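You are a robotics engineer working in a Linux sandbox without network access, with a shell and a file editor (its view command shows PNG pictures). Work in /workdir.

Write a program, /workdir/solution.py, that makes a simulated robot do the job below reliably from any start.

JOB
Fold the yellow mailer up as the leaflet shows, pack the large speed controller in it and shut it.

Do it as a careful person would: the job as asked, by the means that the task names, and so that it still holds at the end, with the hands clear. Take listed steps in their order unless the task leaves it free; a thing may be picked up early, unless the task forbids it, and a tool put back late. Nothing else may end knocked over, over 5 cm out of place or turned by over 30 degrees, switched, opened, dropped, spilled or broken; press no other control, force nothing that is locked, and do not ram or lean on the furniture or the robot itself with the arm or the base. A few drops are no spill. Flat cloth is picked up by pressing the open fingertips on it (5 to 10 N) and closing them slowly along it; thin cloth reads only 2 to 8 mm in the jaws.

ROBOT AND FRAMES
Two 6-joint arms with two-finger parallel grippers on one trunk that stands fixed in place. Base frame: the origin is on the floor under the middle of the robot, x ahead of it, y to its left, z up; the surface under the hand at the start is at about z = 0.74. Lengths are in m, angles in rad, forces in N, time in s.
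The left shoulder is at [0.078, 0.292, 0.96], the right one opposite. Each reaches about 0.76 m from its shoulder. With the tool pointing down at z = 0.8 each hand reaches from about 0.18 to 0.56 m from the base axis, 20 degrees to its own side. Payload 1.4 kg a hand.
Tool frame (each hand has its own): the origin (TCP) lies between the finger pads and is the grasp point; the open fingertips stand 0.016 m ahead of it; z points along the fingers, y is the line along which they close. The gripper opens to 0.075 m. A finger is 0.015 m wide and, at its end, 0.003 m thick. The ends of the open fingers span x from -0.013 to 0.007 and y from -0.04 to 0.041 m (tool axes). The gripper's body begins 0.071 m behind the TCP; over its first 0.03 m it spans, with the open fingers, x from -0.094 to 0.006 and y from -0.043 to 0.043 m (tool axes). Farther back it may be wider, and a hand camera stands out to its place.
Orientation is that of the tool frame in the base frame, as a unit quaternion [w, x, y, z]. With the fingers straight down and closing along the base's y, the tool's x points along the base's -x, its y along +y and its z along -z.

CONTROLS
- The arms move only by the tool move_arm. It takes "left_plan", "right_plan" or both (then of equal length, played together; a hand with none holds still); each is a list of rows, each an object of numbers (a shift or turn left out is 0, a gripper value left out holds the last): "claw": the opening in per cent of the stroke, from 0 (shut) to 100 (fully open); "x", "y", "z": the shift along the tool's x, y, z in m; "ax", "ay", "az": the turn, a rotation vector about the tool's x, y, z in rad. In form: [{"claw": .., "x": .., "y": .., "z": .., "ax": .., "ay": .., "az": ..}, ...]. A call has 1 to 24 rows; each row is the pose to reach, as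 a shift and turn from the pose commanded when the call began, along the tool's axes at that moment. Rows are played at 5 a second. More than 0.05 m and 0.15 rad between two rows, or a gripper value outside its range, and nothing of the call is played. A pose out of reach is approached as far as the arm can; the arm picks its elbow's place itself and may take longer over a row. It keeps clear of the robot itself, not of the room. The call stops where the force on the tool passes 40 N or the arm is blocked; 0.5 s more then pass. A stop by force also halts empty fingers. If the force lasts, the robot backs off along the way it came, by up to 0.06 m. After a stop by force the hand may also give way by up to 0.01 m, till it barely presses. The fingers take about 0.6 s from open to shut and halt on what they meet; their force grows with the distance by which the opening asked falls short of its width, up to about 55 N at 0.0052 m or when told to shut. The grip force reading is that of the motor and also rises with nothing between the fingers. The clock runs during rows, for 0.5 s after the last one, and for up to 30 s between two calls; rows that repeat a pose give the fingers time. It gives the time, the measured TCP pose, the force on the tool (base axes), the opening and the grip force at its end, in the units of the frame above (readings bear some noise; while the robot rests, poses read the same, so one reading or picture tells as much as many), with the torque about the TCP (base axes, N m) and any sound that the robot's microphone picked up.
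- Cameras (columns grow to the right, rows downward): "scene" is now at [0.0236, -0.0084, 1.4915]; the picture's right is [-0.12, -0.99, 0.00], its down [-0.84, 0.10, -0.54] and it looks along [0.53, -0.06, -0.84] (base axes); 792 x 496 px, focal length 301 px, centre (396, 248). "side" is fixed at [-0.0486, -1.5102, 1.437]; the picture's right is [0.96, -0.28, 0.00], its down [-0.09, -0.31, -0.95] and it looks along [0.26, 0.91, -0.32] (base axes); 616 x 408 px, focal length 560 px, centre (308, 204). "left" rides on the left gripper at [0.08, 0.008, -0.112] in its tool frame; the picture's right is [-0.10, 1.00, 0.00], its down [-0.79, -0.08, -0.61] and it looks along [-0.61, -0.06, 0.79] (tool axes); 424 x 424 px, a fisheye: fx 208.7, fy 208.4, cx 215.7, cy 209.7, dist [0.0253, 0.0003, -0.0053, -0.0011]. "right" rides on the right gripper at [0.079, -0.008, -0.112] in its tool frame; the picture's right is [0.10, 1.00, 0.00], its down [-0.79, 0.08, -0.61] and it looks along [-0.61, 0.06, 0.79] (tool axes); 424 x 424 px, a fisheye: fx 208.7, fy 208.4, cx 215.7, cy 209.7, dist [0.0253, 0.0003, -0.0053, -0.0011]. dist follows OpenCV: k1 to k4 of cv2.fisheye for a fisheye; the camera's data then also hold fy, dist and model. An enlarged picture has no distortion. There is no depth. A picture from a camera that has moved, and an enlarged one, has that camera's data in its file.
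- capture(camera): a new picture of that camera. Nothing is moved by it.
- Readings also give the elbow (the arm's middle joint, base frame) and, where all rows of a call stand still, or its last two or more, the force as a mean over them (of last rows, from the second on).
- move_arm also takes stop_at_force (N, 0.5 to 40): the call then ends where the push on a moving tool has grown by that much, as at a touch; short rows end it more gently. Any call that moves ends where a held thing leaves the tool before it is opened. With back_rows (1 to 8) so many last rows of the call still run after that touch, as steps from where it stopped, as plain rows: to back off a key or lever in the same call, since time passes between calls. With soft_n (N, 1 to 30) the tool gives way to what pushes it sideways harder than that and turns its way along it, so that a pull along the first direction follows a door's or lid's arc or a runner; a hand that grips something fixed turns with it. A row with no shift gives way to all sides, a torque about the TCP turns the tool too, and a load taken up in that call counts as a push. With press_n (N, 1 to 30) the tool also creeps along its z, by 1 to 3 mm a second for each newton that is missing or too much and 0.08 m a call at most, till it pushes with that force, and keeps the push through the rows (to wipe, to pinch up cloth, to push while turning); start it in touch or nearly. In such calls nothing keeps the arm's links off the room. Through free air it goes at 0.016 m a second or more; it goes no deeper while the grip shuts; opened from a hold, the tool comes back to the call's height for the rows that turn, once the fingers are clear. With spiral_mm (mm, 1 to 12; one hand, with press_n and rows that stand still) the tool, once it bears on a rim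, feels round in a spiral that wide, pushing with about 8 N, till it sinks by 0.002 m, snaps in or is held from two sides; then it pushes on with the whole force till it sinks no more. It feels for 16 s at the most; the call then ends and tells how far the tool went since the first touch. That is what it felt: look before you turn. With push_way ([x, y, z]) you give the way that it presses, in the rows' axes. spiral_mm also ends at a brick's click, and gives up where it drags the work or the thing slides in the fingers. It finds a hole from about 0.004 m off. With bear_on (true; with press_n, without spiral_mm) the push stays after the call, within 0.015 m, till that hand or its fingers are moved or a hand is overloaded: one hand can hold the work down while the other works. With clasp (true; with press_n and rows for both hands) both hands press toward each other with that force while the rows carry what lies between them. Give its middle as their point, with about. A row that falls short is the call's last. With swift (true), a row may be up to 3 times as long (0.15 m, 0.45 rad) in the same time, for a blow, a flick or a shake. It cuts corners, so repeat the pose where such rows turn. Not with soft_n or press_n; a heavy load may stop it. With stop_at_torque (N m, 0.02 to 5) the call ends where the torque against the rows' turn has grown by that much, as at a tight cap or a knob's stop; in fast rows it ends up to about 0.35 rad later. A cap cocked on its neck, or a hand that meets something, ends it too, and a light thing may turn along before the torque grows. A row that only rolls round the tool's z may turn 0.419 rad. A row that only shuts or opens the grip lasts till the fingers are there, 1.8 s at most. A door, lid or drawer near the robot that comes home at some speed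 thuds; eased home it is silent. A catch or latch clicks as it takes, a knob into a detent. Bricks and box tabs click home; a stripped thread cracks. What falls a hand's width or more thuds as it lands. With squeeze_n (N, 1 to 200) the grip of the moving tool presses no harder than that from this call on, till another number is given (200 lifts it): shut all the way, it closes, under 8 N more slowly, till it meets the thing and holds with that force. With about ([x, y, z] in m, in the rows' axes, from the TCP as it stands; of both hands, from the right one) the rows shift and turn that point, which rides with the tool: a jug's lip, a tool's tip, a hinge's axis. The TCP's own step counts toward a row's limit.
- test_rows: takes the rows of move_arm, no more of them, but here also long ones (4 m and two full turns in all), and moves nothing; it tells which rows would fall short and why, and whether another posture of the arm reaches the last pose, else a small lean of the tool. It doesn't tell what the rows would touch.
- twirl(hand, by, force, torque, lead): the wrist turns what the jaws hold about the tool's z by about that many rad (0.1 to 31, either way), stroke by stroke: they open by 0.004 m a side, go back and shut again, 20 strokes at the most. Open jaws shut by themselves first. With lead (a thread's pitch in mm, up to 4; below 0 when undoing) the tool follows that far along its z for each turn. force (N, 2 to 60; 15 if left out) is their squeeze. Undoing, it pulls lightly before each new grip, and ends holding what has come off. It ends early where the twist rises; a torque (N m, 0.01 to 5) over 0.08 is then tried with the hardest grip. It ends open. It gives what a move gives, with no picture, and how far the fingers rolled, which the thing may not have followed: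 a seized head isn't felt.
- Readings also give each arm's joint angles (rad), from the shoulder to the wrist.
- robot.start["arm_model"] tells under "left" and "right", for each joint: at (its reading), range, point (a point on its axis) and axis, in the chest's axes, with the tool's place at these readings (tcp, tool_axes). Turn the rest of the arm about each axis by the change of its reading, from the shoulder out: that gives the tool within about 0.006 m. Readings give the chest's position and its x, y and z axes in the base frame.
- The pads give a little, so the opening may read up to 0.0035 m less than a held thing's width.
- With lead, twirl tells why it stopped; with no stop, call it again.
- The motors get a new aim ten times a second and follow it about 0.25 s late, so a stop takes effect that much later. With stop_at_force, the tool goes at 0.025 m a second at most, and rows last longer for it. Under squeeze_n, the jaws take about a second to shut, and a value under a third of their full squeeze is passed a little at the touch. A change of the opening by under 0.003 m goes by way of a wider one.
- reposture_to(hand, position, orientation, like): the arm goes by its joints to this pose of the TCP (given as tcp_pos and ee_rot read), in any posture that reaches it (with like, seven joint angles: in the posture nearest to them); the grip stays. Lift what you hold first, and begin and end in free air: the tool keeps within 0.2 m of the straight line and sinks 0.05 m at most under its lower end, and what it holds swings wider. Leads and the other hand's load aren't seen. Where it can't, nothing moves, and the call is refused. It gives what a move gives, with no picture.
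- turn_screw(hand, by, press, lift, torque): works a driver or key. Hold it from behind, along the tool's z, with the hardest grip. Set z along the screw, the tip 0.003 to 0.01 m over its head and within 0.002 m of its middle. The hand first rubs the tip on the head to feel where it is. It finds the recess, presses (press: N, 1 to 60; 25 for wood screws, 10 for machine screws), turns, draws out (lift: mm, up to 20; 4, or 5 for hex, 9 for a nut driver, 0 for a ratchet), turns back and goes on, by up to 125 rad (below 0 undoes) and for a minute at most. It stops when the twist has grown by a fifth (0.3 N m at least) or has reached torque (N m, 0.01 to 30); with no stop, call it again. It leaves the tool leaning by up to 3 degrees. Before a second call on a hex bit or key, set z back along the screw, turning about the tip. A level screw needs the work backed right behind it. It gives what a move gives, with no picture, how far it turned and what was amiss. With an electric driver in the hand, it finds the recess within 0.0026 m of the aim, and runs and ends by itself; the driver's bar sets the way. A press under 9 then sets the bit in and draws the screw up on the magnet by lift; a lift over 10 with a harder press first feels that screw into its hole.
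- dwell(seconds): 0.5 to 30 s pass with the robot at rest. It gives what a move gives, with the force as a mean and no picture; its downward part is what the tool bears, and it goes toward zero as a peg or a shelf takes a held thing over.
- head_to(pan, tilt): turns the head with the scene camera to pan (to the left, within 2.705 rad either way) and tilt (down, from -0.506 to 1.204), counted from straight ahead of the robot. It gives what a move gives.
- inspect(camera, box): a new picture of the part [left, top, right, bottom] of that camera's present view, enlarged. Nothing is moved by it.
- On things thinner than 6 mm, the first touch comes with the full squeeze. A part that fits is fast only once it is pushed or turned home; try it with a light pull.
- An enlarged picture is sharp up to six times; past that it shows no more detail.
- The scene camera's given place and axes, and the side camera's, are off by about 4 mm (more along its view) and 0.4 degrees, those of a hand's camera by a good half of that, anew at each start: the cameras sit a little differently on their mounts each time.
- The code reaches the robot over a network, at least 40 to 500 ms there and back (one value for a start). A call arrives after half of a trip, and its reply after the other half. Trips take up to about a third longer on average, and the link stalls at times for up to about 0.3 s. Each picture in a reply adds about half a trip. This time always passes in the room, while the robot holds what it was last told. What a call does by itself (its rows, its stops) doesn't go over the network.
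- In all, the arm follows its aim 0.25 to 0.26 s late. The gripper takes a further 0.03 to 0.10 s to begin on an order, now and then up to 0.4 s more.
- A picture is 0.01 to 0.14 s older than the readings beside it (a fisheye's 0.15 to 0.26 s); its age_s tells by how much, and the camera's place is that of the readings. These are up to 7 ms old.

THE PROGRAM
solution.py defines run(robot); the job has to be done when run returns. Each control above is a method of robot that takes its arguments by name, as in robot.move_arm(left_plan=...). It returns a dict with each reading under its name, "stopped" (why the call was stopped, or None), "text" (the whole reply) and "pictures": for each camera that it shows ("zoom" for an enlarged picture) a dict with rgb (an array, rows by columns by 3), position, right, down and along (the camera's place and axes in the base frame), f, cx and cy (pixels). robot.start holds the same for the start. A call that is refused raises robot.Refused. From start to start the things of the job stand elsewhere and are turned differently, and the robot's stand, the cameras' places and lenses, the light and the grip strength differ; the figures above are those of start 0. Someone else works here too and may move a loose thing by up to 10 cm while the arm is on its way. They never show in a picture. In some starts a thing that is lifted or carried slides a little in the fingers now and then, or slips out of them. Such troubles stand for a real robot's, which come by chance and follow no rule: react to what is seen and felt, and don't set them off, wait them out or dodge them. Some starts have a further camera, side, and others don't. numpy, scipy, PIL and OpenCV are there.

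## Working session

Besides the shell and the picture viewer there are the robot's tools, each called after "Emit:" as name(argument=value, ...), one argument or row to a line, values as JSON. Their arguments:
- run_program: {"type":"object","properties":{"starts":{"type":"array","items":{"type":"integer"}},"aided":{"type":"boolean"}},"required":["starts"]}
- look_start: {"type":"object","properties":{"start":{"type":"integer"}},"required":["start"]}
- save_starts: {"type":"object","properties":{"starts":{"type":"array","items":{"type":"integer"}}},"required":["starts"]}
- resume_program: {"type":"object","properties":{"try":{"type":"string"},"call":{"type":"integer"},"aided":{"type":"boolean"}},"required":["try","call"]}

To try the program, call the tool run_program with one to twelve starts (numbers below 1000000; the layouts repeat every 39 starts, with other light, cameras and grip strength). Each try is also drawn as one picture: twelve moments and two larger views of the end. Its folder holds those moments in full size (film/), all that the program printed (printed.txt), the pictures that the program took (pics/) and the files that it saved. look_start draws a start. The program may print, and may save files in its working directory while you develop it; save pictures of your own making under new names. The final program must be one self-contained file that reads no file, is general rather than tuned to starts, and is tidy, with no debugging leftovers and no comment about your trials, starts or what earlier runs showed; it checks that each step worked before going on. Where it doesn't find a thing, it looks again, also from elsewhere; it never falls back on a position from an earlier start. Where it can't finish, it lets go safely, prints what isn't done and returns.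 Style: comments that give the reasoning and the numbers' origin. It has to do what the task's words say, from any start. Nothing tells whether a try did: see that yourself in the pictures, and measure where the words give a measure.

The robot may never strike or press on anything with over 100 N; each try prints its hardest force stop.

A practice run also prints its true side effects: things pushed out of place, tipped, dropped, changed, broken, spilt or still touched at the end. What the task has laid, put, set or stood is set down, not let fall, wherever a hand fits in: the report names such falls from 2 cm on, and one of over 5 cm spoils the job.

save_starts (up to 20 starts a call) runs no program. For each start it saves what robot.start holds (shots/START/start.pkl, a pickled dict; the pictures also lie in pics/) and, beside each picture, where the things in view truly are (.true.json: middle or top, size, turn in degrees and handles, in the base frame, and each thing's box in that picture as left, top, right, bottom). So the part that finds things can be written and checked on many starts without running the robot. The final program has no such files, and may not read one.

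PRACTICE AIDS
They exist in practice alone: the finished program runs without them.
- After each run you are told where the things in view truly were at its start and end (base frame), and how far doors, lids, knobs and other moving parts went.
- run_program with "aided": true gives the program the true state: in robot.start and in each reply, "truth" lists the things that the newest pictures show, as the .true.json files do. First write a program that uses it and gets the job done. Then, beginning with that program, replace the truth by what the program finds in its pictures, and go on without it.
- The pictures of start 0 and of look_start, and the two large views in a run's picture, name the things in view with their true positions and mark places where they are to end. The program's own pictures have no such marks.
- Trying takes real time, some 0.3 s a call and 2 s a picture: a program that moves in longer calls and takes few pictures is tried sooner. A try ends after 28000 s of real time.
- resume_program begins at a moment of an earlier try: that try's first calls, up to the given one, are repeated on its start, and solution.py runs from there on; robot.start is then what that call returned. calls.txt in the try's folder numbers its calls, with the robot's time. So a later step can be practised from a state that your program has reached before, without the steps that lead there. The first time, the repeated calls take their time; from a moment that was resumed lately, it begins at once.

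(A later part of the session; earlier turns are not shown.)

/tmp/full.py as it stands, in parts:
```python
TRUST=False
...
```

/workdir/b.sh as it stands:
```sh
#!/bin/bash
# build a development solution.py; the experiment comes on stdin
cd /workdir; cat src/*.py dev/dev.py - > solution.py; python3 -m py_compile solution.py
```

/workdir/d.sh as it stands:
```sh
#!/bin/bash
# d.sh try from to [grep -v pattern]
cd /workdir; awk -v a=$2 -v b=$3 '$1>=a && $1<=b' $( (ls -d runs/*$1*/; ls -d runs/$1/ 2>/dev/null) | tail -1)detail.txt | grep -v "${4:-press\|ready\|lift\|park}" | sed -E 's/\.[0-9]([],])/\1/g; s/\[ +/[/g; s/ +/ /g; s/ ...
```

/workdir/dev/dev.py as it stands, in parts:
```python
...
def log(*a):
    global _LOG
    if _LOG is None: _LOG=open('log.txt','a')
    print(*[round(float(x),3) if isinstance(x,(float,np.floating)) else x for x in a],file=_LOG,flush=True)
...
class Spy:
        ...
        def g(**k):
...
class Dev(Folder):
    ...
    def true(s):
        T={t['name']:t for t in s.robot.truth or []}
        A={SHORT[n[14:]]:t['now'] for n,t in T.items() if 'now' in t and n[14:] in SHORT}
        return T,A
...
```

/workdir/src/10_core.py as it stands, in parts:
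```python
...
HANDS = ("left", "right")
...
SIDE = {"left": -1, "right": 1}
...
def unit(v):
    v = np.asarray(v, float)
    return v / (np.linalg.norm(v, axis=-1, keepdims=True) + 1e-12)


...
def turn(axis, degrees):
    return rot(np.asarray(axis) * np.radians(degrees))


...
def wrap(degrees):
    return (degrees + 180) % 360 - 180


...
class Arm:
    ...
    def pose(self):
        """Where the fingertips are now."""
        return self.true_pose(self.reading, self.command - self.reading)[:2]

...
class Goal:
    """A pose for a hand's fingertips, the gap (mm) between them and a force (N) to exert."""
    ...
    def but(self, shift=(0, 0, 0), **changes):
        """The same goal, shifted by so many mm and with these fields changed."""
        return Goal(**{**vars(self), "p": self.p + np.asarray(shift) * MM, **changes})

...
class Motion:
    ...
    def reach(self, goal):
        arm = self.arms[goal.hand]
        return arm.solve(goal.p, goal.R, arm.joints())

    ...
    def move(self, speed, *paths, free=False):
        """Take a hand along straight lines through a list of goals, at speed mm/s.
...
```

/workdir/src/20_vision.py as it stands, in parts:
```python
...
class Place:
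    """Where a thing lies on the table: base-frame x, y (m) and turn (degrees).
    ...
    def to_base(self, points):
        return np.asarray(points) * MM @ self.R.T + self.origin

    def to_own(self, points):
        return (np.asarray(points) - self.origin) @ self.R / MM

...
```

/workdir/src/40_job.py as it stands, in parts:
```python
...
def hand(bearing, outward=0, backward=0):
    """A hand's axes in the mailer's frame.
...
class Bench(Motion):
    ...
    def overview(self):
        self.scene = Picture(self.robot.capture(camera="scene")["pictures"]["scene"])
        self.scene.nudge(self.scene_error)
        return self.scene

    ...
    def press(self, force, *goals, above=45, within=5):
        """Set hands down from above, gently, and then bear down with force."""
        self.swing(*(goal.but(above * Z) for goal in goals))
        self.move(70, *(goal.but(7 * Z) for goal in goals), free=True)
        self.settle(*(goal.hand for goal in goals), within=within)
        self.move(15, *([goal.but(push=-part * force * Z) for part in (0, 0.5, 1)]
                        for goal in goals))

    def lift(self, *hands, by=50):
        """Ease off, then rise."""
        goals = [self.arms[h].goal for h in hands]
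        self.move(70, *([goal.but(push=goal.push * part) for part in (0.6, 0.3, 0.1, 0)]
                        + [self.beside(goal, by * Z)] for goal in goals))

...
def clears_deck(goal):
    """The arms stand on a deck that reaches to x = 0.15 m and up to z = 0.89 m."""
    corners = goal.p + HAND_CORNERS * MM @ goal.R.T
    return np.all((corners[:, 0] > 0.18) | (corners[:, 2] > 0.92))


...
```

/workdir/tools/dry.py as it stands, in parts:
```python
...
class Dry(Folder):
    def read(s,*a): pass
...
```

```bash
cd /workdir; grep -A8 "^HALF_OUTLINE" src/20_vision.py; sed -n 60,80p runs/092_start0/log.txt | cut -c1-260; ./d.sh 092_start0 416 445 xxx; python3 - <<'E'
import pickle,lzma,sys,numpy as np
sys.path.insert(0,'.')
np.set_printoptions(precision=3,suppress=True)
C=pickle.loads(lzma.decompress(open('runs/092_start0/cks.pkl','rb').read()))
for n in sorted(k for k in C if k!='table' and 420<=k<=446):
    a=pickle.loads(C[n])['arms']['right'][2]; print(n,a['reading'],a['command'])
print(a['points'])
E
grep -n "^42[45]\b" runs/092_start0/calls.txt | cut -c1-300
```

```text
HALF_OUTLINE = [
    (0, -93.7), (5.3, -95), (9.3, -99), (10.7, -104.4), (80, -104.4), (80, -102.8),
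    (102.5, -100.8), (126.9, -86.9), (126.9, -58.7), (123.2, -55), (80, -55), (80, -51.5),
    (83.3, -51.5), (89, -52.9), (136.3, -52.9), (136.3, -48.6), (143.1, -48.6), (193.7, -45.7),
    (193.7, -10.5), (196.2, -8.5), (196.2, 8.5), (193.7, 10.5), (193.7, 45.7), (143.1, 48.6),
    (136.3, 48.6), (136.3, 52.9), (89, 52.9), (83.3, 51.5), (80, 51.5), (80, 55), (123.2, 55),
    (126.9, 58.7), (126.9, 86.9), (102.5, 100.8), (80, 102.8), (80, 104.4), (72.4, 104.4),
    (72.4, 108), (80, 109), (87, 112.3), (94, 117.6), (101.5, 125.8), (109.3, 136.9),
    (115.8, 149.3), (115.8, 182.5), (72.4, 198), (72.4, 204.3), (67.3, 204.3), (67.3, 229.5),
402 see t1079 0.389 0.070 -88.7 rw=89 ERR[1.5 0.8] -0.7 t0 rw:89/95 rbe:86/89
402 >> fold the left wing
415 see t1119 0.388 0.070 -88.1 lw=96 ERR[0.9 0.7] -0.1 t0 rw:89/95 rbe:86/89
416 ctl 0.577 -0.089 9 ([0.568, -0.087, 0.758], 10.0, 0)
416 >> pack the speed controller
  !! 425 ["right hand out of reach, approached as far as the arm can: row 14 (row 14: the arm would meet the robot's body; short by 0.014 m and 0.017 rad)"]
  TROUBLE ['step', 'move', 'follow', 'follow'] Failed('a hand fell short')
  !! 428 ["right hand out of reach, approached as far as the arm can: row 4 (row 4: the arm would meet the robot's body; short by 0.005 m and 0.0 rad)"]
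  !! 429 ["right hand out of reach, approached as far as the arm can: row 1 (row 1: the arm would meet the robot's body; short by 0.007 m and 0.017 rad)"]
  !! 430 ["right hand out of reach, approached as far as the arm can: row 3 (row 3: the arm would meet the robot's body; short by 0.006 m and 0.0 rad)"]
435 see t1162 0.388 0.070 -88.1  ERR[0.8 0.7] -0.1 t0 rw:89/95 rbe:86/89
438 ctl 0.355 -0.086 0 ([0.346, -0.086, 0.758], 2.0, 0)
438 >> pack the speed controller
438 >> set the speed controller aside
  !! 441 ["right hand out of reach, approached as far as the arm can: row 4 (row 4: the arm would meet the robot's body; short by 0.007 m and 0.0 rad)"]
  TROUBLE ['set_aside', 'pick_controller', 'move', 'follow', 'follow'] Failed('a hand fell short')
448 ctl 0.355 -0.086 3 ([0.346, -0.086, 0.758], 2.0, 0)
448 >> set the speed controller aside
  !! 451 ["right hand out of reach, approached as far as the arm can: row 4 (row 4: the arm would meet the robot's body; short by 0.006 m and 0.017 rad)"]
  TROUBLE ['set_aside', 'pick_controller', 'move', 'follow', 'follow'] Failed('a hand fell short')
458 ctl 0.355 -0.086 3 ([0.346, -0.086, 0.758], 2.0, 0)
417 pick_controller247 lag[0 -1 1] R[166,173,75]f[2,-5,1]w75 m[-1,-10,1] 
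419 pick_controller255 lag[-1 -2 -2] R[165,170,47]f[0,0,2]w75 m[-1,-10,1] 
420 pick_controller256 lag[1 0 1] R[168,172,50]f[0,1,-3]w75 m[-1,-10,1] 
421 pick_controller256 lag[-1 0 0] R[166,172,50]f[0,-2,1]w75 m[-1,-10,1] 
422 pick_controller257 lag[0 -1 -2] R[167,171,8]f[-1,0,2]w75 m[-1,-10,1] 
424 pick_controller264 lag[3 -2 -6] R[169,171,21]f[0,1,-3]w45 g30 m[-1,-10,1] 
427 back_off122 lag[-2 -5 4] L[-272,-48,202]f[2,1,-2] R[155,-53,26]f[-2,2,-3]w45 g31 m[-1,-10,1] 
431 back_off122 lag[-4 3 1] L[-273,-47,204]f[0,0,-3] R[152,-50,73]f[0,1,-3]w65 m[-1,-10,1] 
432 ready082 lag[-3 3 12] lag[-2 -3 -5] L[-232,-26,132]f[-1,-1,1] R[228,-32,114]f[-2,0,-2] m[-1,-10,1] 
439 pick_controller247 lag[-4 2 3] L[-229,-30,121]f[-1,0,2] R[150,-45,77]f[2,-1,2]w74 m[-1,-10,1] 
443 back_off122 lag[1 0 -3] L[-265,-46,196]f[1,0,-2] R[150,-50,58]f[1,0,2]w74 m[-1,-10,1] 
444 back_off122 lag[-1 -1 -7] R[148,-97,128]f[0,1,-3]w74 m[-1,-10,1] 
445 ready082 lag[2 -3 -6] lag[4 -6 -10] L[-227,-32,113]f[-1,1,1] R[234,-36,109]f[0,-1,-1] m[-1,-10,1] 
420 [0.456 0.765 1.482 0.271 1.735 0.22 ] [0.448 0.727 1.461 0.286 1.744 0.218]
421 [0.458 0.771 1.487 0.258 1.723 0.225] [0.454 0.803 1.477 0.241 1.708 0.229]
422 [0.461 0.853 1.52  0.154 1.726 0.225] [0.461 0.88  1.535 0.129 1.726 0.223]
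424 [0.458 0.822 1.498 0.214 1.726 0.223] [0.459 0.767 1.486 0.22  1.725 0.221]
427 [0.833 0.301 2.354 0.024 1.937 0.689] [0.833 0.301 2.354 0.023 1.937 0.688]
431 [0.83  0.167 2.284 0.208 1.936 0.689] [0.828 0.141 2.267 0.24  1.935 0.685]
432 [ 0.409 -0.027  2.304  0.431  1.232 -1.182] [ 0.397 -0.059  2.289  0.466  1.223 -1.197]
435 [ 0.405 -0.036  2.302  0.437  1.23  -1.187] [ 0.397 -0.059  2.289  0.466  1.223 -1.197]
438 [ 0.405 -0.036  2.302  0.437  1.23  -1.187] [ 0.397 -0.059  2.289  0.466  1.223 -1.197]
439 [0.836 0.164 2.283 0.195 1.955 0.717] [0.842 0.182 2.29  0.177 1.968 0.729]
443 [0.846 0.204 2.327 0.119 1.96  0.726] [0.845 0.203 2.326 0.122 1.96  0.726]
444 [ 0.98  -0.055  2.27   0.485  2.011  0.869] [ 0.981 -0.09   2.23   0.531  2.017  0.866]
445 [ 0.408 -0.034  2.33   0.416  1.253 -1.171] [ 0.395 -0.031  2.29   0.444  1.226 -1.199]
[[ 0.06  -0.3    0.919]
 [ 0.078 -0.309  0.96 ]
 [ 0.104 -0.322  1.222]
 [ 0.331 -0.433  1.223]
 [ 0.365 -0.45   1.148]
 [ 0.329 -0.432  1.114]]
424:424 1139.2 s move_arm
425:425 1143.0 s move_arm
```

```bash
cd /workdir; ls runs/092_start8 | head -30 | tr '\n' ' '; ls runs/092_start8/film | tr '\n' ' '; grep -v "ctl\|cal " runs/092_start8/log.txt | cut -c1-140 | head -20; cat src/35_table.py; cat tools/pre.py | head -20
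```

```text
calls.txt cks.pkl ctl_0006.pkl ctl_0033.pkl ctl_0049.pkl ctl_0060.pkl ctl_0071.pkl ctl_0085.pkl ctl_0098.pkl ctl_0112.pkl ctl_0126.pkl ctl_0140.pkl ctl_0153.pkl ctl_0167.pkl detail.txt film film.png hand_0026.pkl hand_0035.pkl log.txt pics printed.txt solution.py table_0006.pkl 00_0s.png 01_20s.png 02_49s.png 03_73s.png 04_100s.png 05_126s.png 06_161s.png 07_195s.png 08_241s.png 09_275s.png 10_325s.png 11_368s.png 4 blank 0.417 0.101 125.3 [ 1.1 -0.6]
table 0.20 -0.28 ['0.303 0.065', '0.350 0.065', '0.395 0.065']
24 >> slide the mailer into reach
24 >> set the speed controller aside
  TROUBLE ['set_aside'] Failed('the speed controller is no longer where it was')
33 >> set the speed controller aside
59 blank 0.382 0.092 168.9 [-2.1 -3.2]
60 >> slide the mailer into reach
70 blank 0.364 0.091 -155.2 [-2.  -5.7]
71 >> slide the mailer into reach
  !! 76 ['stopped in row 8 (left hand): the force on the tool passed its limit at 40 N (the readings']
  TROUBLE ['stroke', 'slide_blank', 'slide', 'move', 'follow', 'follow'] Failed('stopped in row 8 (left hand): the force on the tool passed 
84 blank 0.391 0.087 -153.4 [-1.  -4.8]
85 >> slide the mailer into reach
  !! 89 ['stopped in row 8 (left hand): the force on the tool passed its limit at 40 N (the readings']
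  TROUBLE ['stroke', 'slide_blank', 'slide', 'move', 'follow', 'follow'] Failed('stopped in row 8 (left hand): the force on the tool passed 
97 blank 0.392 0.083 -153.2 [-1.6 -5.8]
98 >> slide the mailer into reach
  !! 103 ['stopped in row 4 (left hand): the force on the tool passed its limit at 40 N (the readings']
  TROUBLE ['stroke', 'slide_blank', 'slide', 'move', 'follow', 'follow'] Failed('stopped in row 4 (left hand): the force on the tool passed 


# ---------------------------------------------------------------- the controller and the table

# Corners of the controller's black base, red heat sink and fan (half length, half width, top).
CONTROLLER = np.array([(sx * x, sy * y, z) for sx in (-1, 1) for sy in (-1, 1) for x, y, z in
                       ((29, 23, 0), (29, 23, 19), (25, 21, 29), (16, 16, 37))], float)
FAN_HUB = np.array([(x, y, 37) for x in (-8, 8) for y in (-8, 8)], float)


def is_red(rgb):
    return rgb[..., 0] > 1.8 * rgb[..., 1] + 12


def is_black_or_red(rgb):
    """Both are far poorer in green than the table and the mat; so is card in the shade."""
    _, g, b = np.moveaxis(rgb, -1, 0)
    light = np.percentile(g, 75)
    return (g < 0.45 * light) & ~(is_yellow(rgb) & (g - b > 0.08 * light))


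def spot_controller(picture):
    """The middles of the three patches most like the controller: small, dark, partly red."""
    view, grid = top_view(picture, MIDDLE, 450, 3)
    dark, red = np.float32(is_black_or_red(view)), np.float32(is_red(view))
    core, wide = cv2.blur(dark, (15, 15)), cv2.blur(dark, (41, 41))
    score = core - wide + np.interp(cv2.blur(red, (15, 15)), (0, 0.1, 0.5, 0.7), (-1, 0, 0, -1))
    for _ in range(3):
        behind = grid[np.unravel_index(score.argmax(), score.shape)]
        score[np.linalg.norm(grid - behind, axis=-1) < 0.05] = -2
        # Its middle is 19 mm above the table, so nearer to the camera than the patch it hides.
        yield Place(*(behind + (picture.p - behind) * 19 * MM / (picture.p[2] - TABLE))[:2])


def fit_controller(picture, around, reach):
    """The controller's place within reach mm of around, or None if it isn't there."""
    share, place = match_silhouette(picture, is_black_or_red, [CONTROLLER], around,
                                    range(0, 180, 3), reach, 1)
    # A third of it looks red, but not the hub of its fan; a motor is red in the middle.
    red = is_red(top_view(picture, place, 80, 1)[0])
    whole, hub = (red[silhouette(picture.p, [place.to_base(part)], place, 80, 1) > 0].mean()
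                  for part in (CONTROLLER, FAN_HUB))
    return place if share > 0.55 and 0.08 < whole < 0.55 and hub < 0.5 else None


class Table:
    """Where there is room on the table, from one picture with the hands out of the way."""

    REACH, CELL = 480, 4

    def __init__(self, picture, blank, controller):
        view, self.grid = top_view(picture, MIDDLE, self.REACH, self.CELL)
        xs, self.ys = self.grid[:, 0, 0], self.grid[0, :, 1]
        parts = [blank.to_base(corners) for corners in panel_corners({})]
        ours = grow(self.mask(parts + [controller.to_base(CONTROLLER)], picture.p), 3) > 0
        beige = np.median(view[(grow(ours, 5) > 0) & ~ours], axis=0)
        r, g, b = np.moveaxis(view / beige, -1, 0)
        mat = cv2.medianBlur(np.uint8((g > 1.3 * r) & (g > 0.3)), 5) > 0
        # The bare table is smooth; print, edges and other things show sharp contrast.
        sharp = cv2.morphologyEx(g, cv2.MORPH_GRADIENT, np.ones((3, 3))) > 0.3 * g
        odd = (g < 0.3) | (np.abs(b - g) > 0.25 * g) | (r > 1.25 * g)
        self.taken = np.where(mat, False, sharp | odd) & ~ours
        ahead = (np.abs(self.ys - 0.08) < 0.24) & ~ours & ~mat
        off_table = (self.taken & ahead).sum(axis=1) > 0.5 * ahead.sum(axis=1)
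        # The table's near edge, the mat's left edge, and along y the nearest thing behind.
        self.near = xs[(xs < 0.36) & off_table].max(initial=0.19)
        self.right = self.ys[(mat.sum(axis=0) > 15) & (self.ys < 0)].max(initial=-0.45)
        behind = self.taken & (xs > 0.5)[:, None]
        self.far = np.where(behind.any(axis=0), xs[behind.argmax(axis=0)], xs[-1])
        # What only looks bare beyond these bounds is not; of the mat, only the rim is free.
        self.taken |= ((xs[:, None] <= self.near) | (xs[:, None] >= self.far)
                       | (self.ys < self.right - 0.05))

    def mask(self, parts, eye=MIDDLE.origin + 100 * Z):
        return silhouette(eye, parts, MIDDLE, self.REACH, self.CELL)

    def room_behind(self, points):
        """How far (m) these points could go away from the robot."""
        return np.min(np.interp(points[:, 1], self.ys, self.far) - points[:, 0])

    def route(self, start, end):
        """Places that lead the flat blank from start to end, clear of the mat and the leaflet."""
        angle, way = wrap(end.yaw - start.yaw), end.origin - start.origin
        count = 1 + int(max(abs(angle) / 10, np.linalg.norm(way) / 0.03))
        places = [start]
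        for part in np.arange(1, count) / count:
            x, y, _ = start.origin + part * way
            yaw = start.yaw + part * angle
            y += max(0, self.right + 0.015 - Place(x, y, yaw).to_base(RIM_POINTS)[:, 1].min())
            x += np.clip(self.room_behind(Place(x, y, yaw).to_base(RIM_POINTS)) - 0.025, -0.05, 0)
            places.append(Place(x, y, yaw))
        return places + [end]
# pre.py try call : kinematic dry run of the rest of the job from a checkpoint
import sys;T,N=sys.argv[1],int(sys.argv[2]);__name__='x'
exec(open('/workdir/tools/dry.py').read());exec(open('/workdir/dev/dev.py').read())
d=Dev.load(FakeRobot({}),(T,N));j=object.__new__(Dry);vars(j).update(vars(d));j.robot=FakeRobot({});j.bad={};j.out=[];j.env=[];fit_controller=lambda *a:j.controller
try: exec(sys.argv[3])
except Failed as e: print('FAIL',e,['%s%d'%(f.name,f.lineno) for f in traceback.extract_tb(e.__traceback__) if f.filename=='<string>'][-4:-1])
print({k:round(v) for k,v in j.bad.items()})
```

```bash
cd /workdir; ./d.sh 092_start8 71 90 'park\|back_off'; ls runs/092_start8/pics | grep -n "zoom" | sed -n 1,60p | tr '\n' ' ' | cut -c1-700; python3 - <<'E'
import cv2,glob,numpy as np
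fs=sorted(glob.glob('runs/092_start8/film/*.png'))
im=cv2.imread(fs[-1]);print(im.shape)
z=[f for f in sorted(glob.glob('runs/092_start8/pics/*zoom*')) if f.endswith(('png','jpg'))]
a=cv2.imread(z[-2]);print(z[-2],a.shape)
cv2.imwrite('/tmp/v.png',cv2.resize(a,None,fx=600/a.shape[0],fy=600/a.shape[0]))
E
```

```text
72 press086 lag[0 0 0] lag[2 0 -1] L[-59,-79,51]f[3,-2,0] R[61,69,49]f[5,1,1] m[-4,-4,2] 
73 press087 lag[2 2 0] lag[1 -1 0] L[-58,-77,13]f[1,0,2] R[61,68,13]f[1,0,1] m[-4,-4,2] 
74 press089 lag[-3 1 2] lag[1 1 3] L[-62,-78,8]f[1,0,6] R[61,70,8]f[2,0,5] m[-4,-4,1] 
86 press086 lag[-2 1 -1] lag[3 0 -4] L[-61,-79,50]f[3,-2,0] R[62,84,47]f[5,0,0] m[-3,-4,2] 
87 press087 lag[0 0 2] lag[1 -1 1] L[-60,-79,14]f[0,0,2] R[60,83,14]f[0,0,1] m[-3,-4,2] 
88 press089 lag[-2 1 2] lag[-2 0 3] L[-62,-79,8]f[-2,1,9] R[57,85,8]f[0,-1,5] m[-3,-4,1] 
11:004_zoom.json 12:004_zoom.png 15:006_zoom.json 16:006_zoom.png 35:039_zoom.json 36:039_zoom.png 39:041_zoom.json 40:041_zoom.png 43:062_zoom.json 44:062_zoom.png 47:075_zoom.json 48:075_zoom.png 49:076_zoom.json 50:076_zoom.png 53:089_zoom.json 54:089_zoom.png 55:090_zoom.json 56:090_zoom.png 59:106_zoom.json 60:106_zoom.png 61:107_zoom.json 62:107_zoom.png 65:121_zoom.json 66:121_zoom.png 67:122_zoom.json 68:122_zoom.png 71:137_zoom.json 72:137_zoom.png 73:138_zoom.json 74:138_zoom.png 77:153_zoom.json 78:153_zoom.png 79:154_zoom.json 80:154_zoom.png 83:169_zoom.json 84:169_zoom.png 85:170_zoom.json 86:170_zoom.png 89:183_zoom.json 90:183_zoom.png 91:184_zoom.json 92:184_zoom.png 95:198_
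(400, 640, 3)
runs/092_start8/pics/198_zoom.png (496, 792, 3)
```

View /tmp/v.png

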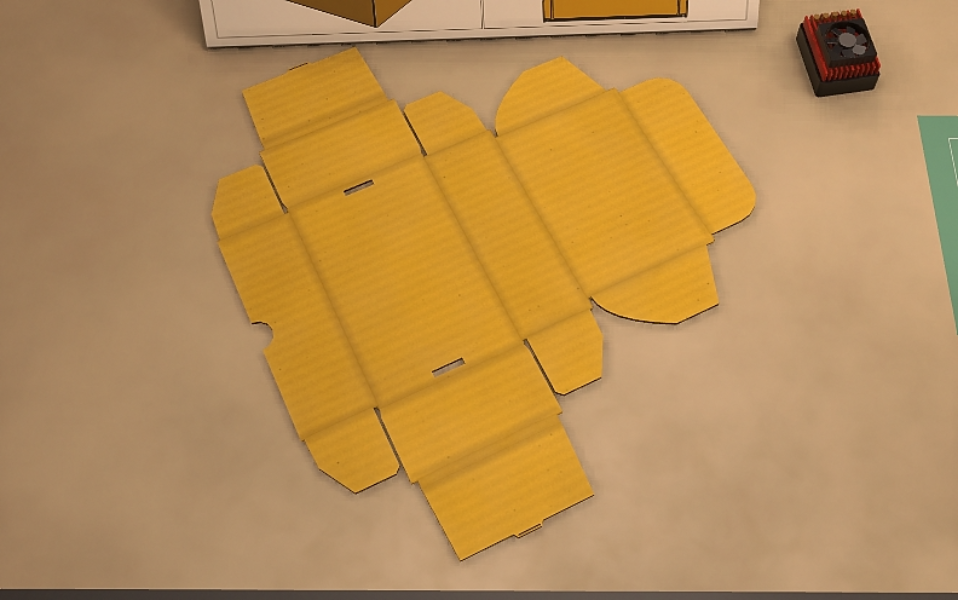

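```bash
cd /workdir; ./d.sh 092_start8 50 70 'park\|back_off\|press08[67]'; ls -d runs/091*; tail -25 runs/091*/solution.py; tail -22 runs/091*/log.txt | cut -c1-200
```

```text
50 press086 lag[0 1 -1] lag[0 2 -2] L[29,-78,49]f[4,4,1] R[-45,131,49]f[0,1,2] m[1,1,1] 1 t0 
51 press087 lag[-1 0 0] lag[0 4 -1] L[28,-79,13]f[0,-1,1] R[-44,133,11]f[0,2,2] m[1,1,1] 1 t0 
52 press089 lag[1 -1 1] lag[0 0 2] L[30,-80,7]f[0,2,5] R[-45,129,8]f[0,0,5] m[1,1,1] 1 t0 
53 slide214 lag[-1 -7 1] lag[-3 -1 2] L[97,21,6]f[-3,-6,8] R[-122,76,7]f[3,8,9] m[13,30,1] 43 t0 
54 slide219 lag[1 -5 1] lag[-3 -1 2] L[98,23,6]f[0,-4,9] m[13,30,2] 44 t0 
55 slide219 lag[1 -4 1] lag[-3 -2 2] L[98,25,6]f[0,-5,12] m[14,31,1] 44 t0 
56 lift095 lag[0 -1 -1] lag[-2 0 -1] L[98,27,55]f[-1,0,-3] R[-121,76,55]f[-1,1,-2] m[14,31,2] 44 t0 
61 press086 lag[0 0 -1] lag[1 2 -1] L[-29,-79,50]f[2,0,2] R[31,116,50]f[0,2,1] m[-1,-4,2] 
62 press087 lag[3 1 -1] lag[0 0 1] L[-27,-78,12]f[1,0,2] R[29,114,13]f[-1,0,2] m[-1,-4,2] 
63 press089 lag[1 -1 1] lag[-1 -2 3] L[-29,-81,7]f[0,1,5] R[28,112,8]f[1,-1,6] m[-1,-4,2] 
64 slide214 lag[-10 -10 0] lag[-2 1 2] L[77,-57,6]f[-6,-3,7] R[-40,113,8]f[6,4,9] m[9,-1,2] -331 t0 lfe=0.9
65 slide219 lag[6 1 1] lag[-8 -5 3] L[94,-47,6]f[-2,-4,12] R[-46,107,9]f[1,3,10] m[14,-1,2] -325 t0 
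66 slide219 lag[11 5 1] lag[-10 -7 3] L[99,-43,7]f[-1,0,10] R[-47,105,8]f[-1,2,8] m[18,-2,2] -324 t0 
67 lift095 lag[2 5 2] lag[0 1 0] L[90,-42,57]f[0,2,-3] R[-37,114,55]f[0,0,-3] m[17,-2,2] -324 t0 
runs/091_start8
        super().follow(tracks,*a,**k)
        fr=[f for f in traceback.extract_stack()[:-1] if f.name not in('move','swing','follow','work','settle')][-1]
        s.tell('%s:%d'%(fr.name,fr.lineno)+''.join(' lag%s'%np.round((s.arms[h].pose()[0]-s.arms[h].goal.p)@s.place.R*1000).astype(int) for h in tracks)) if s.place else 0
    def seen_lid(s):
        v=super().seen_lid();log(s.robot.n,'seen_lid',v,{k:round(x,1) for k,x in s.true()[1].items() if k in('lid','flap','F','B')});return v
def detail(*a): print(*a,file=open('detail.txt','a'))
LONG={'F':'front','B':'back','lid':'lid','flap':'flap',**{h[0]+b:h+' '+a for h in HANDS for a,b in{'outer':'O','top':'T','inner':'I','front ear':'fe','back ear':'be','wing':'w'}.items()}};SEEN_F={};TRUST=True
def run(robot):
    j=Dev.load(robot,RESUME) if RESUME else Dev(robot)
    try: experiment(j);log('DONE')
    except Exception as e: log('EXC',[(f.name,f.lineno) for f in traceback.extract_tb(e.__traceback__)[1:]],repr(e)[:200])
    open('cks.pkl','wb').write(lzma.compress(pickle.dumps(CKS),preset=1))
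RESUME=None;ANG={};SKIP=[]
RESUME=("088_start8",52);TRUST=True
def experiment(j):
    route=j.table.route(j.place,j.stations()[0])
    for count in range(8,1,-1):
        P=[j.slide_path(h,route[:count]) for h in HANDS]
        if all(P): break
    log(count,[p[0].R[:,2] for p in P]);j.press(7,*(p[0] for p in P))
    W=[unit(np.gradient([g.p for g in p],axis=0)) for p in P]
    for i in range(count):
        j.move(40,*(p[i].but(push=4*w[i]-7*Z) for p,w in zip(P,W)))
        m=j.true()[0]['yellow mailer'];tp=Place(*(m['centre'][:2]+j.offset),m['yaw'])
        log('RES',round(route[i].yaw),m['yaw'],((tp.origin-route[i].origin)[:2]*1000).round(),*[(tp.to_own(a.pose()[0]).round().astype(int).tolist(),a.force.round().astype(int).tolist(),round(a.wedging(a.reading,w[i]),1)) for a,w in zip(j.arms.values(),W)])
8 [array([-0.1, -0.6, -0.8]), array([-0.1,  0.6, -0.8])]
RES 175 175.0 [0. 0.] ([-76, -81, 8], [3, -1, 9], np.float64(-0.7)) ([60, 85, 8], [-2, 3, 10], np.float64(-0.6))
RES -175 -179.0 [3. 0.] ([-69, -85, 7], [6, -2, 6], np.float64(-0.7)) ([57, 88, 8], [0, 4, 6], np.float64(-0.5))
RES -166 -173.0 [ 7. -1.] ([-62, -89, 7], [6, -1, 7], np.float64(-0.7)) ([55, 89, 8], [-5, 2, 9], np.float64(-0.4))
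RES -156 -166.0 [11.  0.] ([-55, -95, 7], [6, -2, 6], np.float64(-0.6)) ([56, 91, 8], [-7, 0, 10], np.float64(-0.1))
RES -147 -160.0 [17.  1.] ([-38, -103, 4], [5, 2, 6], np.float64(-0.5)) ([55, 92, 8], [-6, 0, 8], np.float64(0.1))
RES -137 -159.0 [37.  3.] ([-18, -112, 4], [6, 2, 4], np.float64(-0.6)) ([55, 93, 8], [-6, 0, 9], np.float64(0.4))
RES -128 -159.0 [57.  9.] ([16, -120, 4], [5, 3, 4], np.float64(-0.6)) ([56, 93, 8], [-7, -2, 8], np.float64(0.6))
RES -118 -158.0 [72. 17.] ([52, -127, 3], [7, 3, 5], np.float64(-0.5)) ([57, 92, 8], [-7, -2, 8], np.float64(0.7))
DONE
```

```bash
cd /workdir; cat > /tmp/e.py <<'E'
RESUME=("092_start8",60);TRUST=True
def experiment(j):
    def tp():
        m=j.true()[0]['yellow mailer'];return Place(*(m['centre'][:2]+j.offset),m['yaw'])
    for L,R_,F,v in (((0,-72),(0,120),7,40),((0,-72),(0,120),7,100),((0,-72),(0,120),13,40),((0,-72),(0,120),4,40),((100,-74),(-100,74),7,40),((-100,-74),(100,74),7,40),((-100,-74),(92,155),7,40),((-62,-80),(60,80),7,40),((110,-30),(-55,185),7,40),((0,-72),(0,222),7,40)):
        j.overview();p=j.place=tp();d=25 if wrap(p.yaw-172)<0 else -25
        c=p.to_base((np.r_[L,0]+np.r_[R_,0])/2);go=np.clip([.365-p.x,.1-p.y,0],-.01,.01)
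        places=[Place(*(c+turn(Z,d*t)@(p.origin-c)+go*t)[:2],p.yaw+d*t) for t in np.linspace(0,1,4)]
        P=[]
        for h,s in zip(HANDS,(L,R_)):
            for away,roll,lean in product((4,16,-8,-20),(90,60),(35,44)):
                R=turn(Z,-90)@hand(270+roll*SIDE[h],lean*SIDE[h],away);path=[Goal(h,q.to_base((*s,6)),R) for q in places]
                if all(clears_deck(g.but(-15*X)) and j.reach(g.but(45*Z)) is not None for g in path): P.append(path);break
        if len(P)<2: log('RES no',L,R_);continue
        j.press(F,*(q[0] for q in P));a0=[tp().to_own(a.pose()[0]) for a in j.arms.values()];y0=tp().yaw;b0=[a.pose()[0] for a in j.arms.values()]
        W=[unit(np.gradient([g.p for g in q],axis=0)) for q in P]
        j.move(v,*([g.but(push=.7*F*w-F*Z) for g,w in zip(*b)] for b in zip(P,W)))
        log('RES',L,R_,F,v,'turn %d: %d'%(d,wrap(tp().yaw-y0)),*['went %.0f slip %.0f F%.0f/%.0f'%(np.linalg.norm(a.pose()[0]-b)*1000,np.linalg.norm((tp().to_own(a.pose()[0])-s)[:2]),np.linalg.norm(a.force[:2]),a.force[2]) for a,s,b in zip(j.arms.values(),a0,b0)])
        j.lift(*HANDS)
E
./b.sh < /tmp/e.py
```

```text
(no output)
```

Emit:
resume_program(
  try="092_start8",
  call=60,
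  aided=true,
)

```text
start 8: the program ran to its end; ended at 257 s after 55 calls; force stops 0; side effects: none; picture: runs/093_start8/film.png
truly, at the start (base frame, m): yellow mailer middle [0.416, 0.102, 0.741], turned 126.0 degrees; large speed controller middle [0.479, -0.162, 0.758], turned 62.0 degrees; yellow mailer inside top [0.412, 0.1, 0.743], turned 126.0 degrees; yellow mailer right outer wall middle [0.351, 0.192, 0.741], turned to -0.0 degrees (shut 90.0, open 0.0); yellow mailer right wall top middle [0.334, 0.216, 0.741], turned to -0.0 degrees (shut 90.0, open 0.0); blue lead middle [0.325, -0.465, 0.743]; yellow mailer right inner wall middle [0.317, 0.239, 0.741], turned to -0.0 degrees (shut 90.0, open 0.0); yellow mailer right back ear middle [0.294, 0.141, 0.741], turned to 0.0 degrees (shut 90.0, open 0.0); blue plug middle [0.322, -0.581, 0.746], turned 180.0 degrees; yellow mailer right front ear middle [0.418, 0.23, 0.741], turned to -0.0 degrees (shut 90.0, open 0.0); orange lead middle [0.27, -0.465, 0.743]; orange plug middle [0.267, -0.581, 0.746], turned 180.0 degrees; red lead middle [0.215, -0.465, 0.743]; yellow mailer back wall middle [0.352, 0.057, 0.741], turned to -0.0 degrees (shut 90.0, open 0.0); yellow mailer front wall middle [0.479, 0.147, 0.741], turned to 0.0 degrees (shut 90.0, open 0.0); red plug middle [0.212, -0.579, 0.746], turned 180.0 degrees
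truly, at the end (base frame, m): yellow mailer middle [0.33, 0.105, 0.742], turned -172.0 degrees; large speed controller middle [0.583, -0.225, 0.758], turned 10.0 degrees; yellow mailer inside top [0.331, 0.101, 0.743], turned -172.0 degrees; yellow mailer front wall middle [0.319, 0.182, 0.742], turned to 0.0 degrees (shut 90.0, open 0.0); yellow mailer tuck flap middle [0.362, -0.12, 0.741], turned to -0.0 degrees (shut 90.0, open 0.0); yellow mailer lid middle [0.352, -0.048, 0.742], turned to -0.0 degrees (shut 90.0, open 0.0); yellow mailer right front ear middle [0.218, 0.166, 0.742], turned to 0.3 degrees (shut 90.0, open 0.0); yellow mailer left lid wing middle [0.442, -0.036, 0.742], turned to 0.7 degrees (shut 90.0, open 0.0); yellow mailer left front ear middle [0.421, 0.195, 0.742], turned to 0.2 degrees (shut 90.0, open 0.0); yellow mailer right outer wall middle [0.221, 0.089, 0.742], turned to 0.1 degrees (shut 90.0, open 0.0); yellow mailer right lid wing middle [0.262, -0.062, 0.742], turned to 0.2 degrees (shut 90.0, open 0.0); yellow mailer left outer wall middle [0.439, 0.12, 0.742], turned to 0.1 degrees (shut 90.0, open 0.0); yellow mailer right wall top middle [0.192, 0.085, 0.742], turned to -0.0 degrees (shut 90.0, open 0.0); yellow mailer back wall middle [0.341, 0.027, 0.742], turned to 0.0 degrees (shut 90.0, open 0.0); yellow mailer left wall top middle [0.469, 0.124, 0.742], turned to -0.0 degrees (shut 90.0, open 0.0); yellow mailer right inner wall middle [0.163, 0.081, 0.742], turned to -0.0 degrees (shut 90.0, open 0.0)
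truly, parts that move: yellow mailer right outer wall turns from 90 (shut) to 0 (open) degrees: -0 at the start, -0 to 0.2 on the way, 0.1 at the end; yellow mailer right wall top turns from 90 (shut) to 0 (open) degrees: -0 at the start, -0 to -0 on the way, -0 at the end; yellow mailer right inner wall turns from 90 (shut) to 0 (open) degrees: -0 at the start, -0 to -0 on the way, -0 at the end; yellow mailer right back ear turns from 90 (shut) to 0 (open) degrees: 0 at the start, -0.1 to 0.5 on the way, 0.4 at the end; yellow mailer right front ear turns from 90 (shut) to 0 (open) degrees: -0 at the start, -0 to 0.6 on the way, 0.3 at the end; yellow mailer back wall turns from 90 (shut) to 0 (open) degrees: -0 at the start, -0 to -0 on the way, 0 at the end; yellow mailer front wall turns from 90 (shut) to 0 (open) degrees: 0 at the start, 0 to 0.1 on the way, 0 at the end; yellow mailer left outer wall turns from 90 (shut) to 0 (open) degrees: -0 at the start, -0 to 0.1 on the way, 0.1 at the end
```

```bash
cd /workdir; cat $(ls -d runs/*/ | tail -1)log.txt | cut -c1-200
```

```text
RES (0, -72) (0, 120) 7 40 turn 25: 18 went 51 slip 18 F7/7 went 44 slip 15 F8/8
RES (0, -72) (0, 120) 7 100 turn -25: -15 went 46 slip 21 F7/7 went 48 slip 21 F7/7
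RES (0, -72) (0, 120) 13 40 turn -25: -21 went 72 slip 46 F8/7 went 65 slip 22 F9/12
RES (0, -72) (0, 120) 4 40 turn 25: 13 went 47 slip 28 F5/3 went 33 slip 10 F7/7
RES (100, -74) (-100, 74) 7 40 turn 25: 26 went 67 slip 11 F6/3 went 66 slip 11 F8/7
RES (-100, -74) (100, 74) 7 40 turn -25: -26 went 70 slip 7 F5/6 went 59 slip 10 F5/9
RES (-100, -74) (92, 155) 7 40 turn 25: 25 went 73 slip 6 F6/7 went 68 slip 7 F8/10
RES (-62, -80) (60, 80) 7 40 turn -25: -20 went 71 slip 38 F5/5 went 47 slip 9 F6/8
RES no (110, -30) (-55, 185)
RES (0, -72) (0, 222) 7 40 turn 25: 19 went 60 slip 11 F5/7 went 96 slip 48 F7/6
DONE
```

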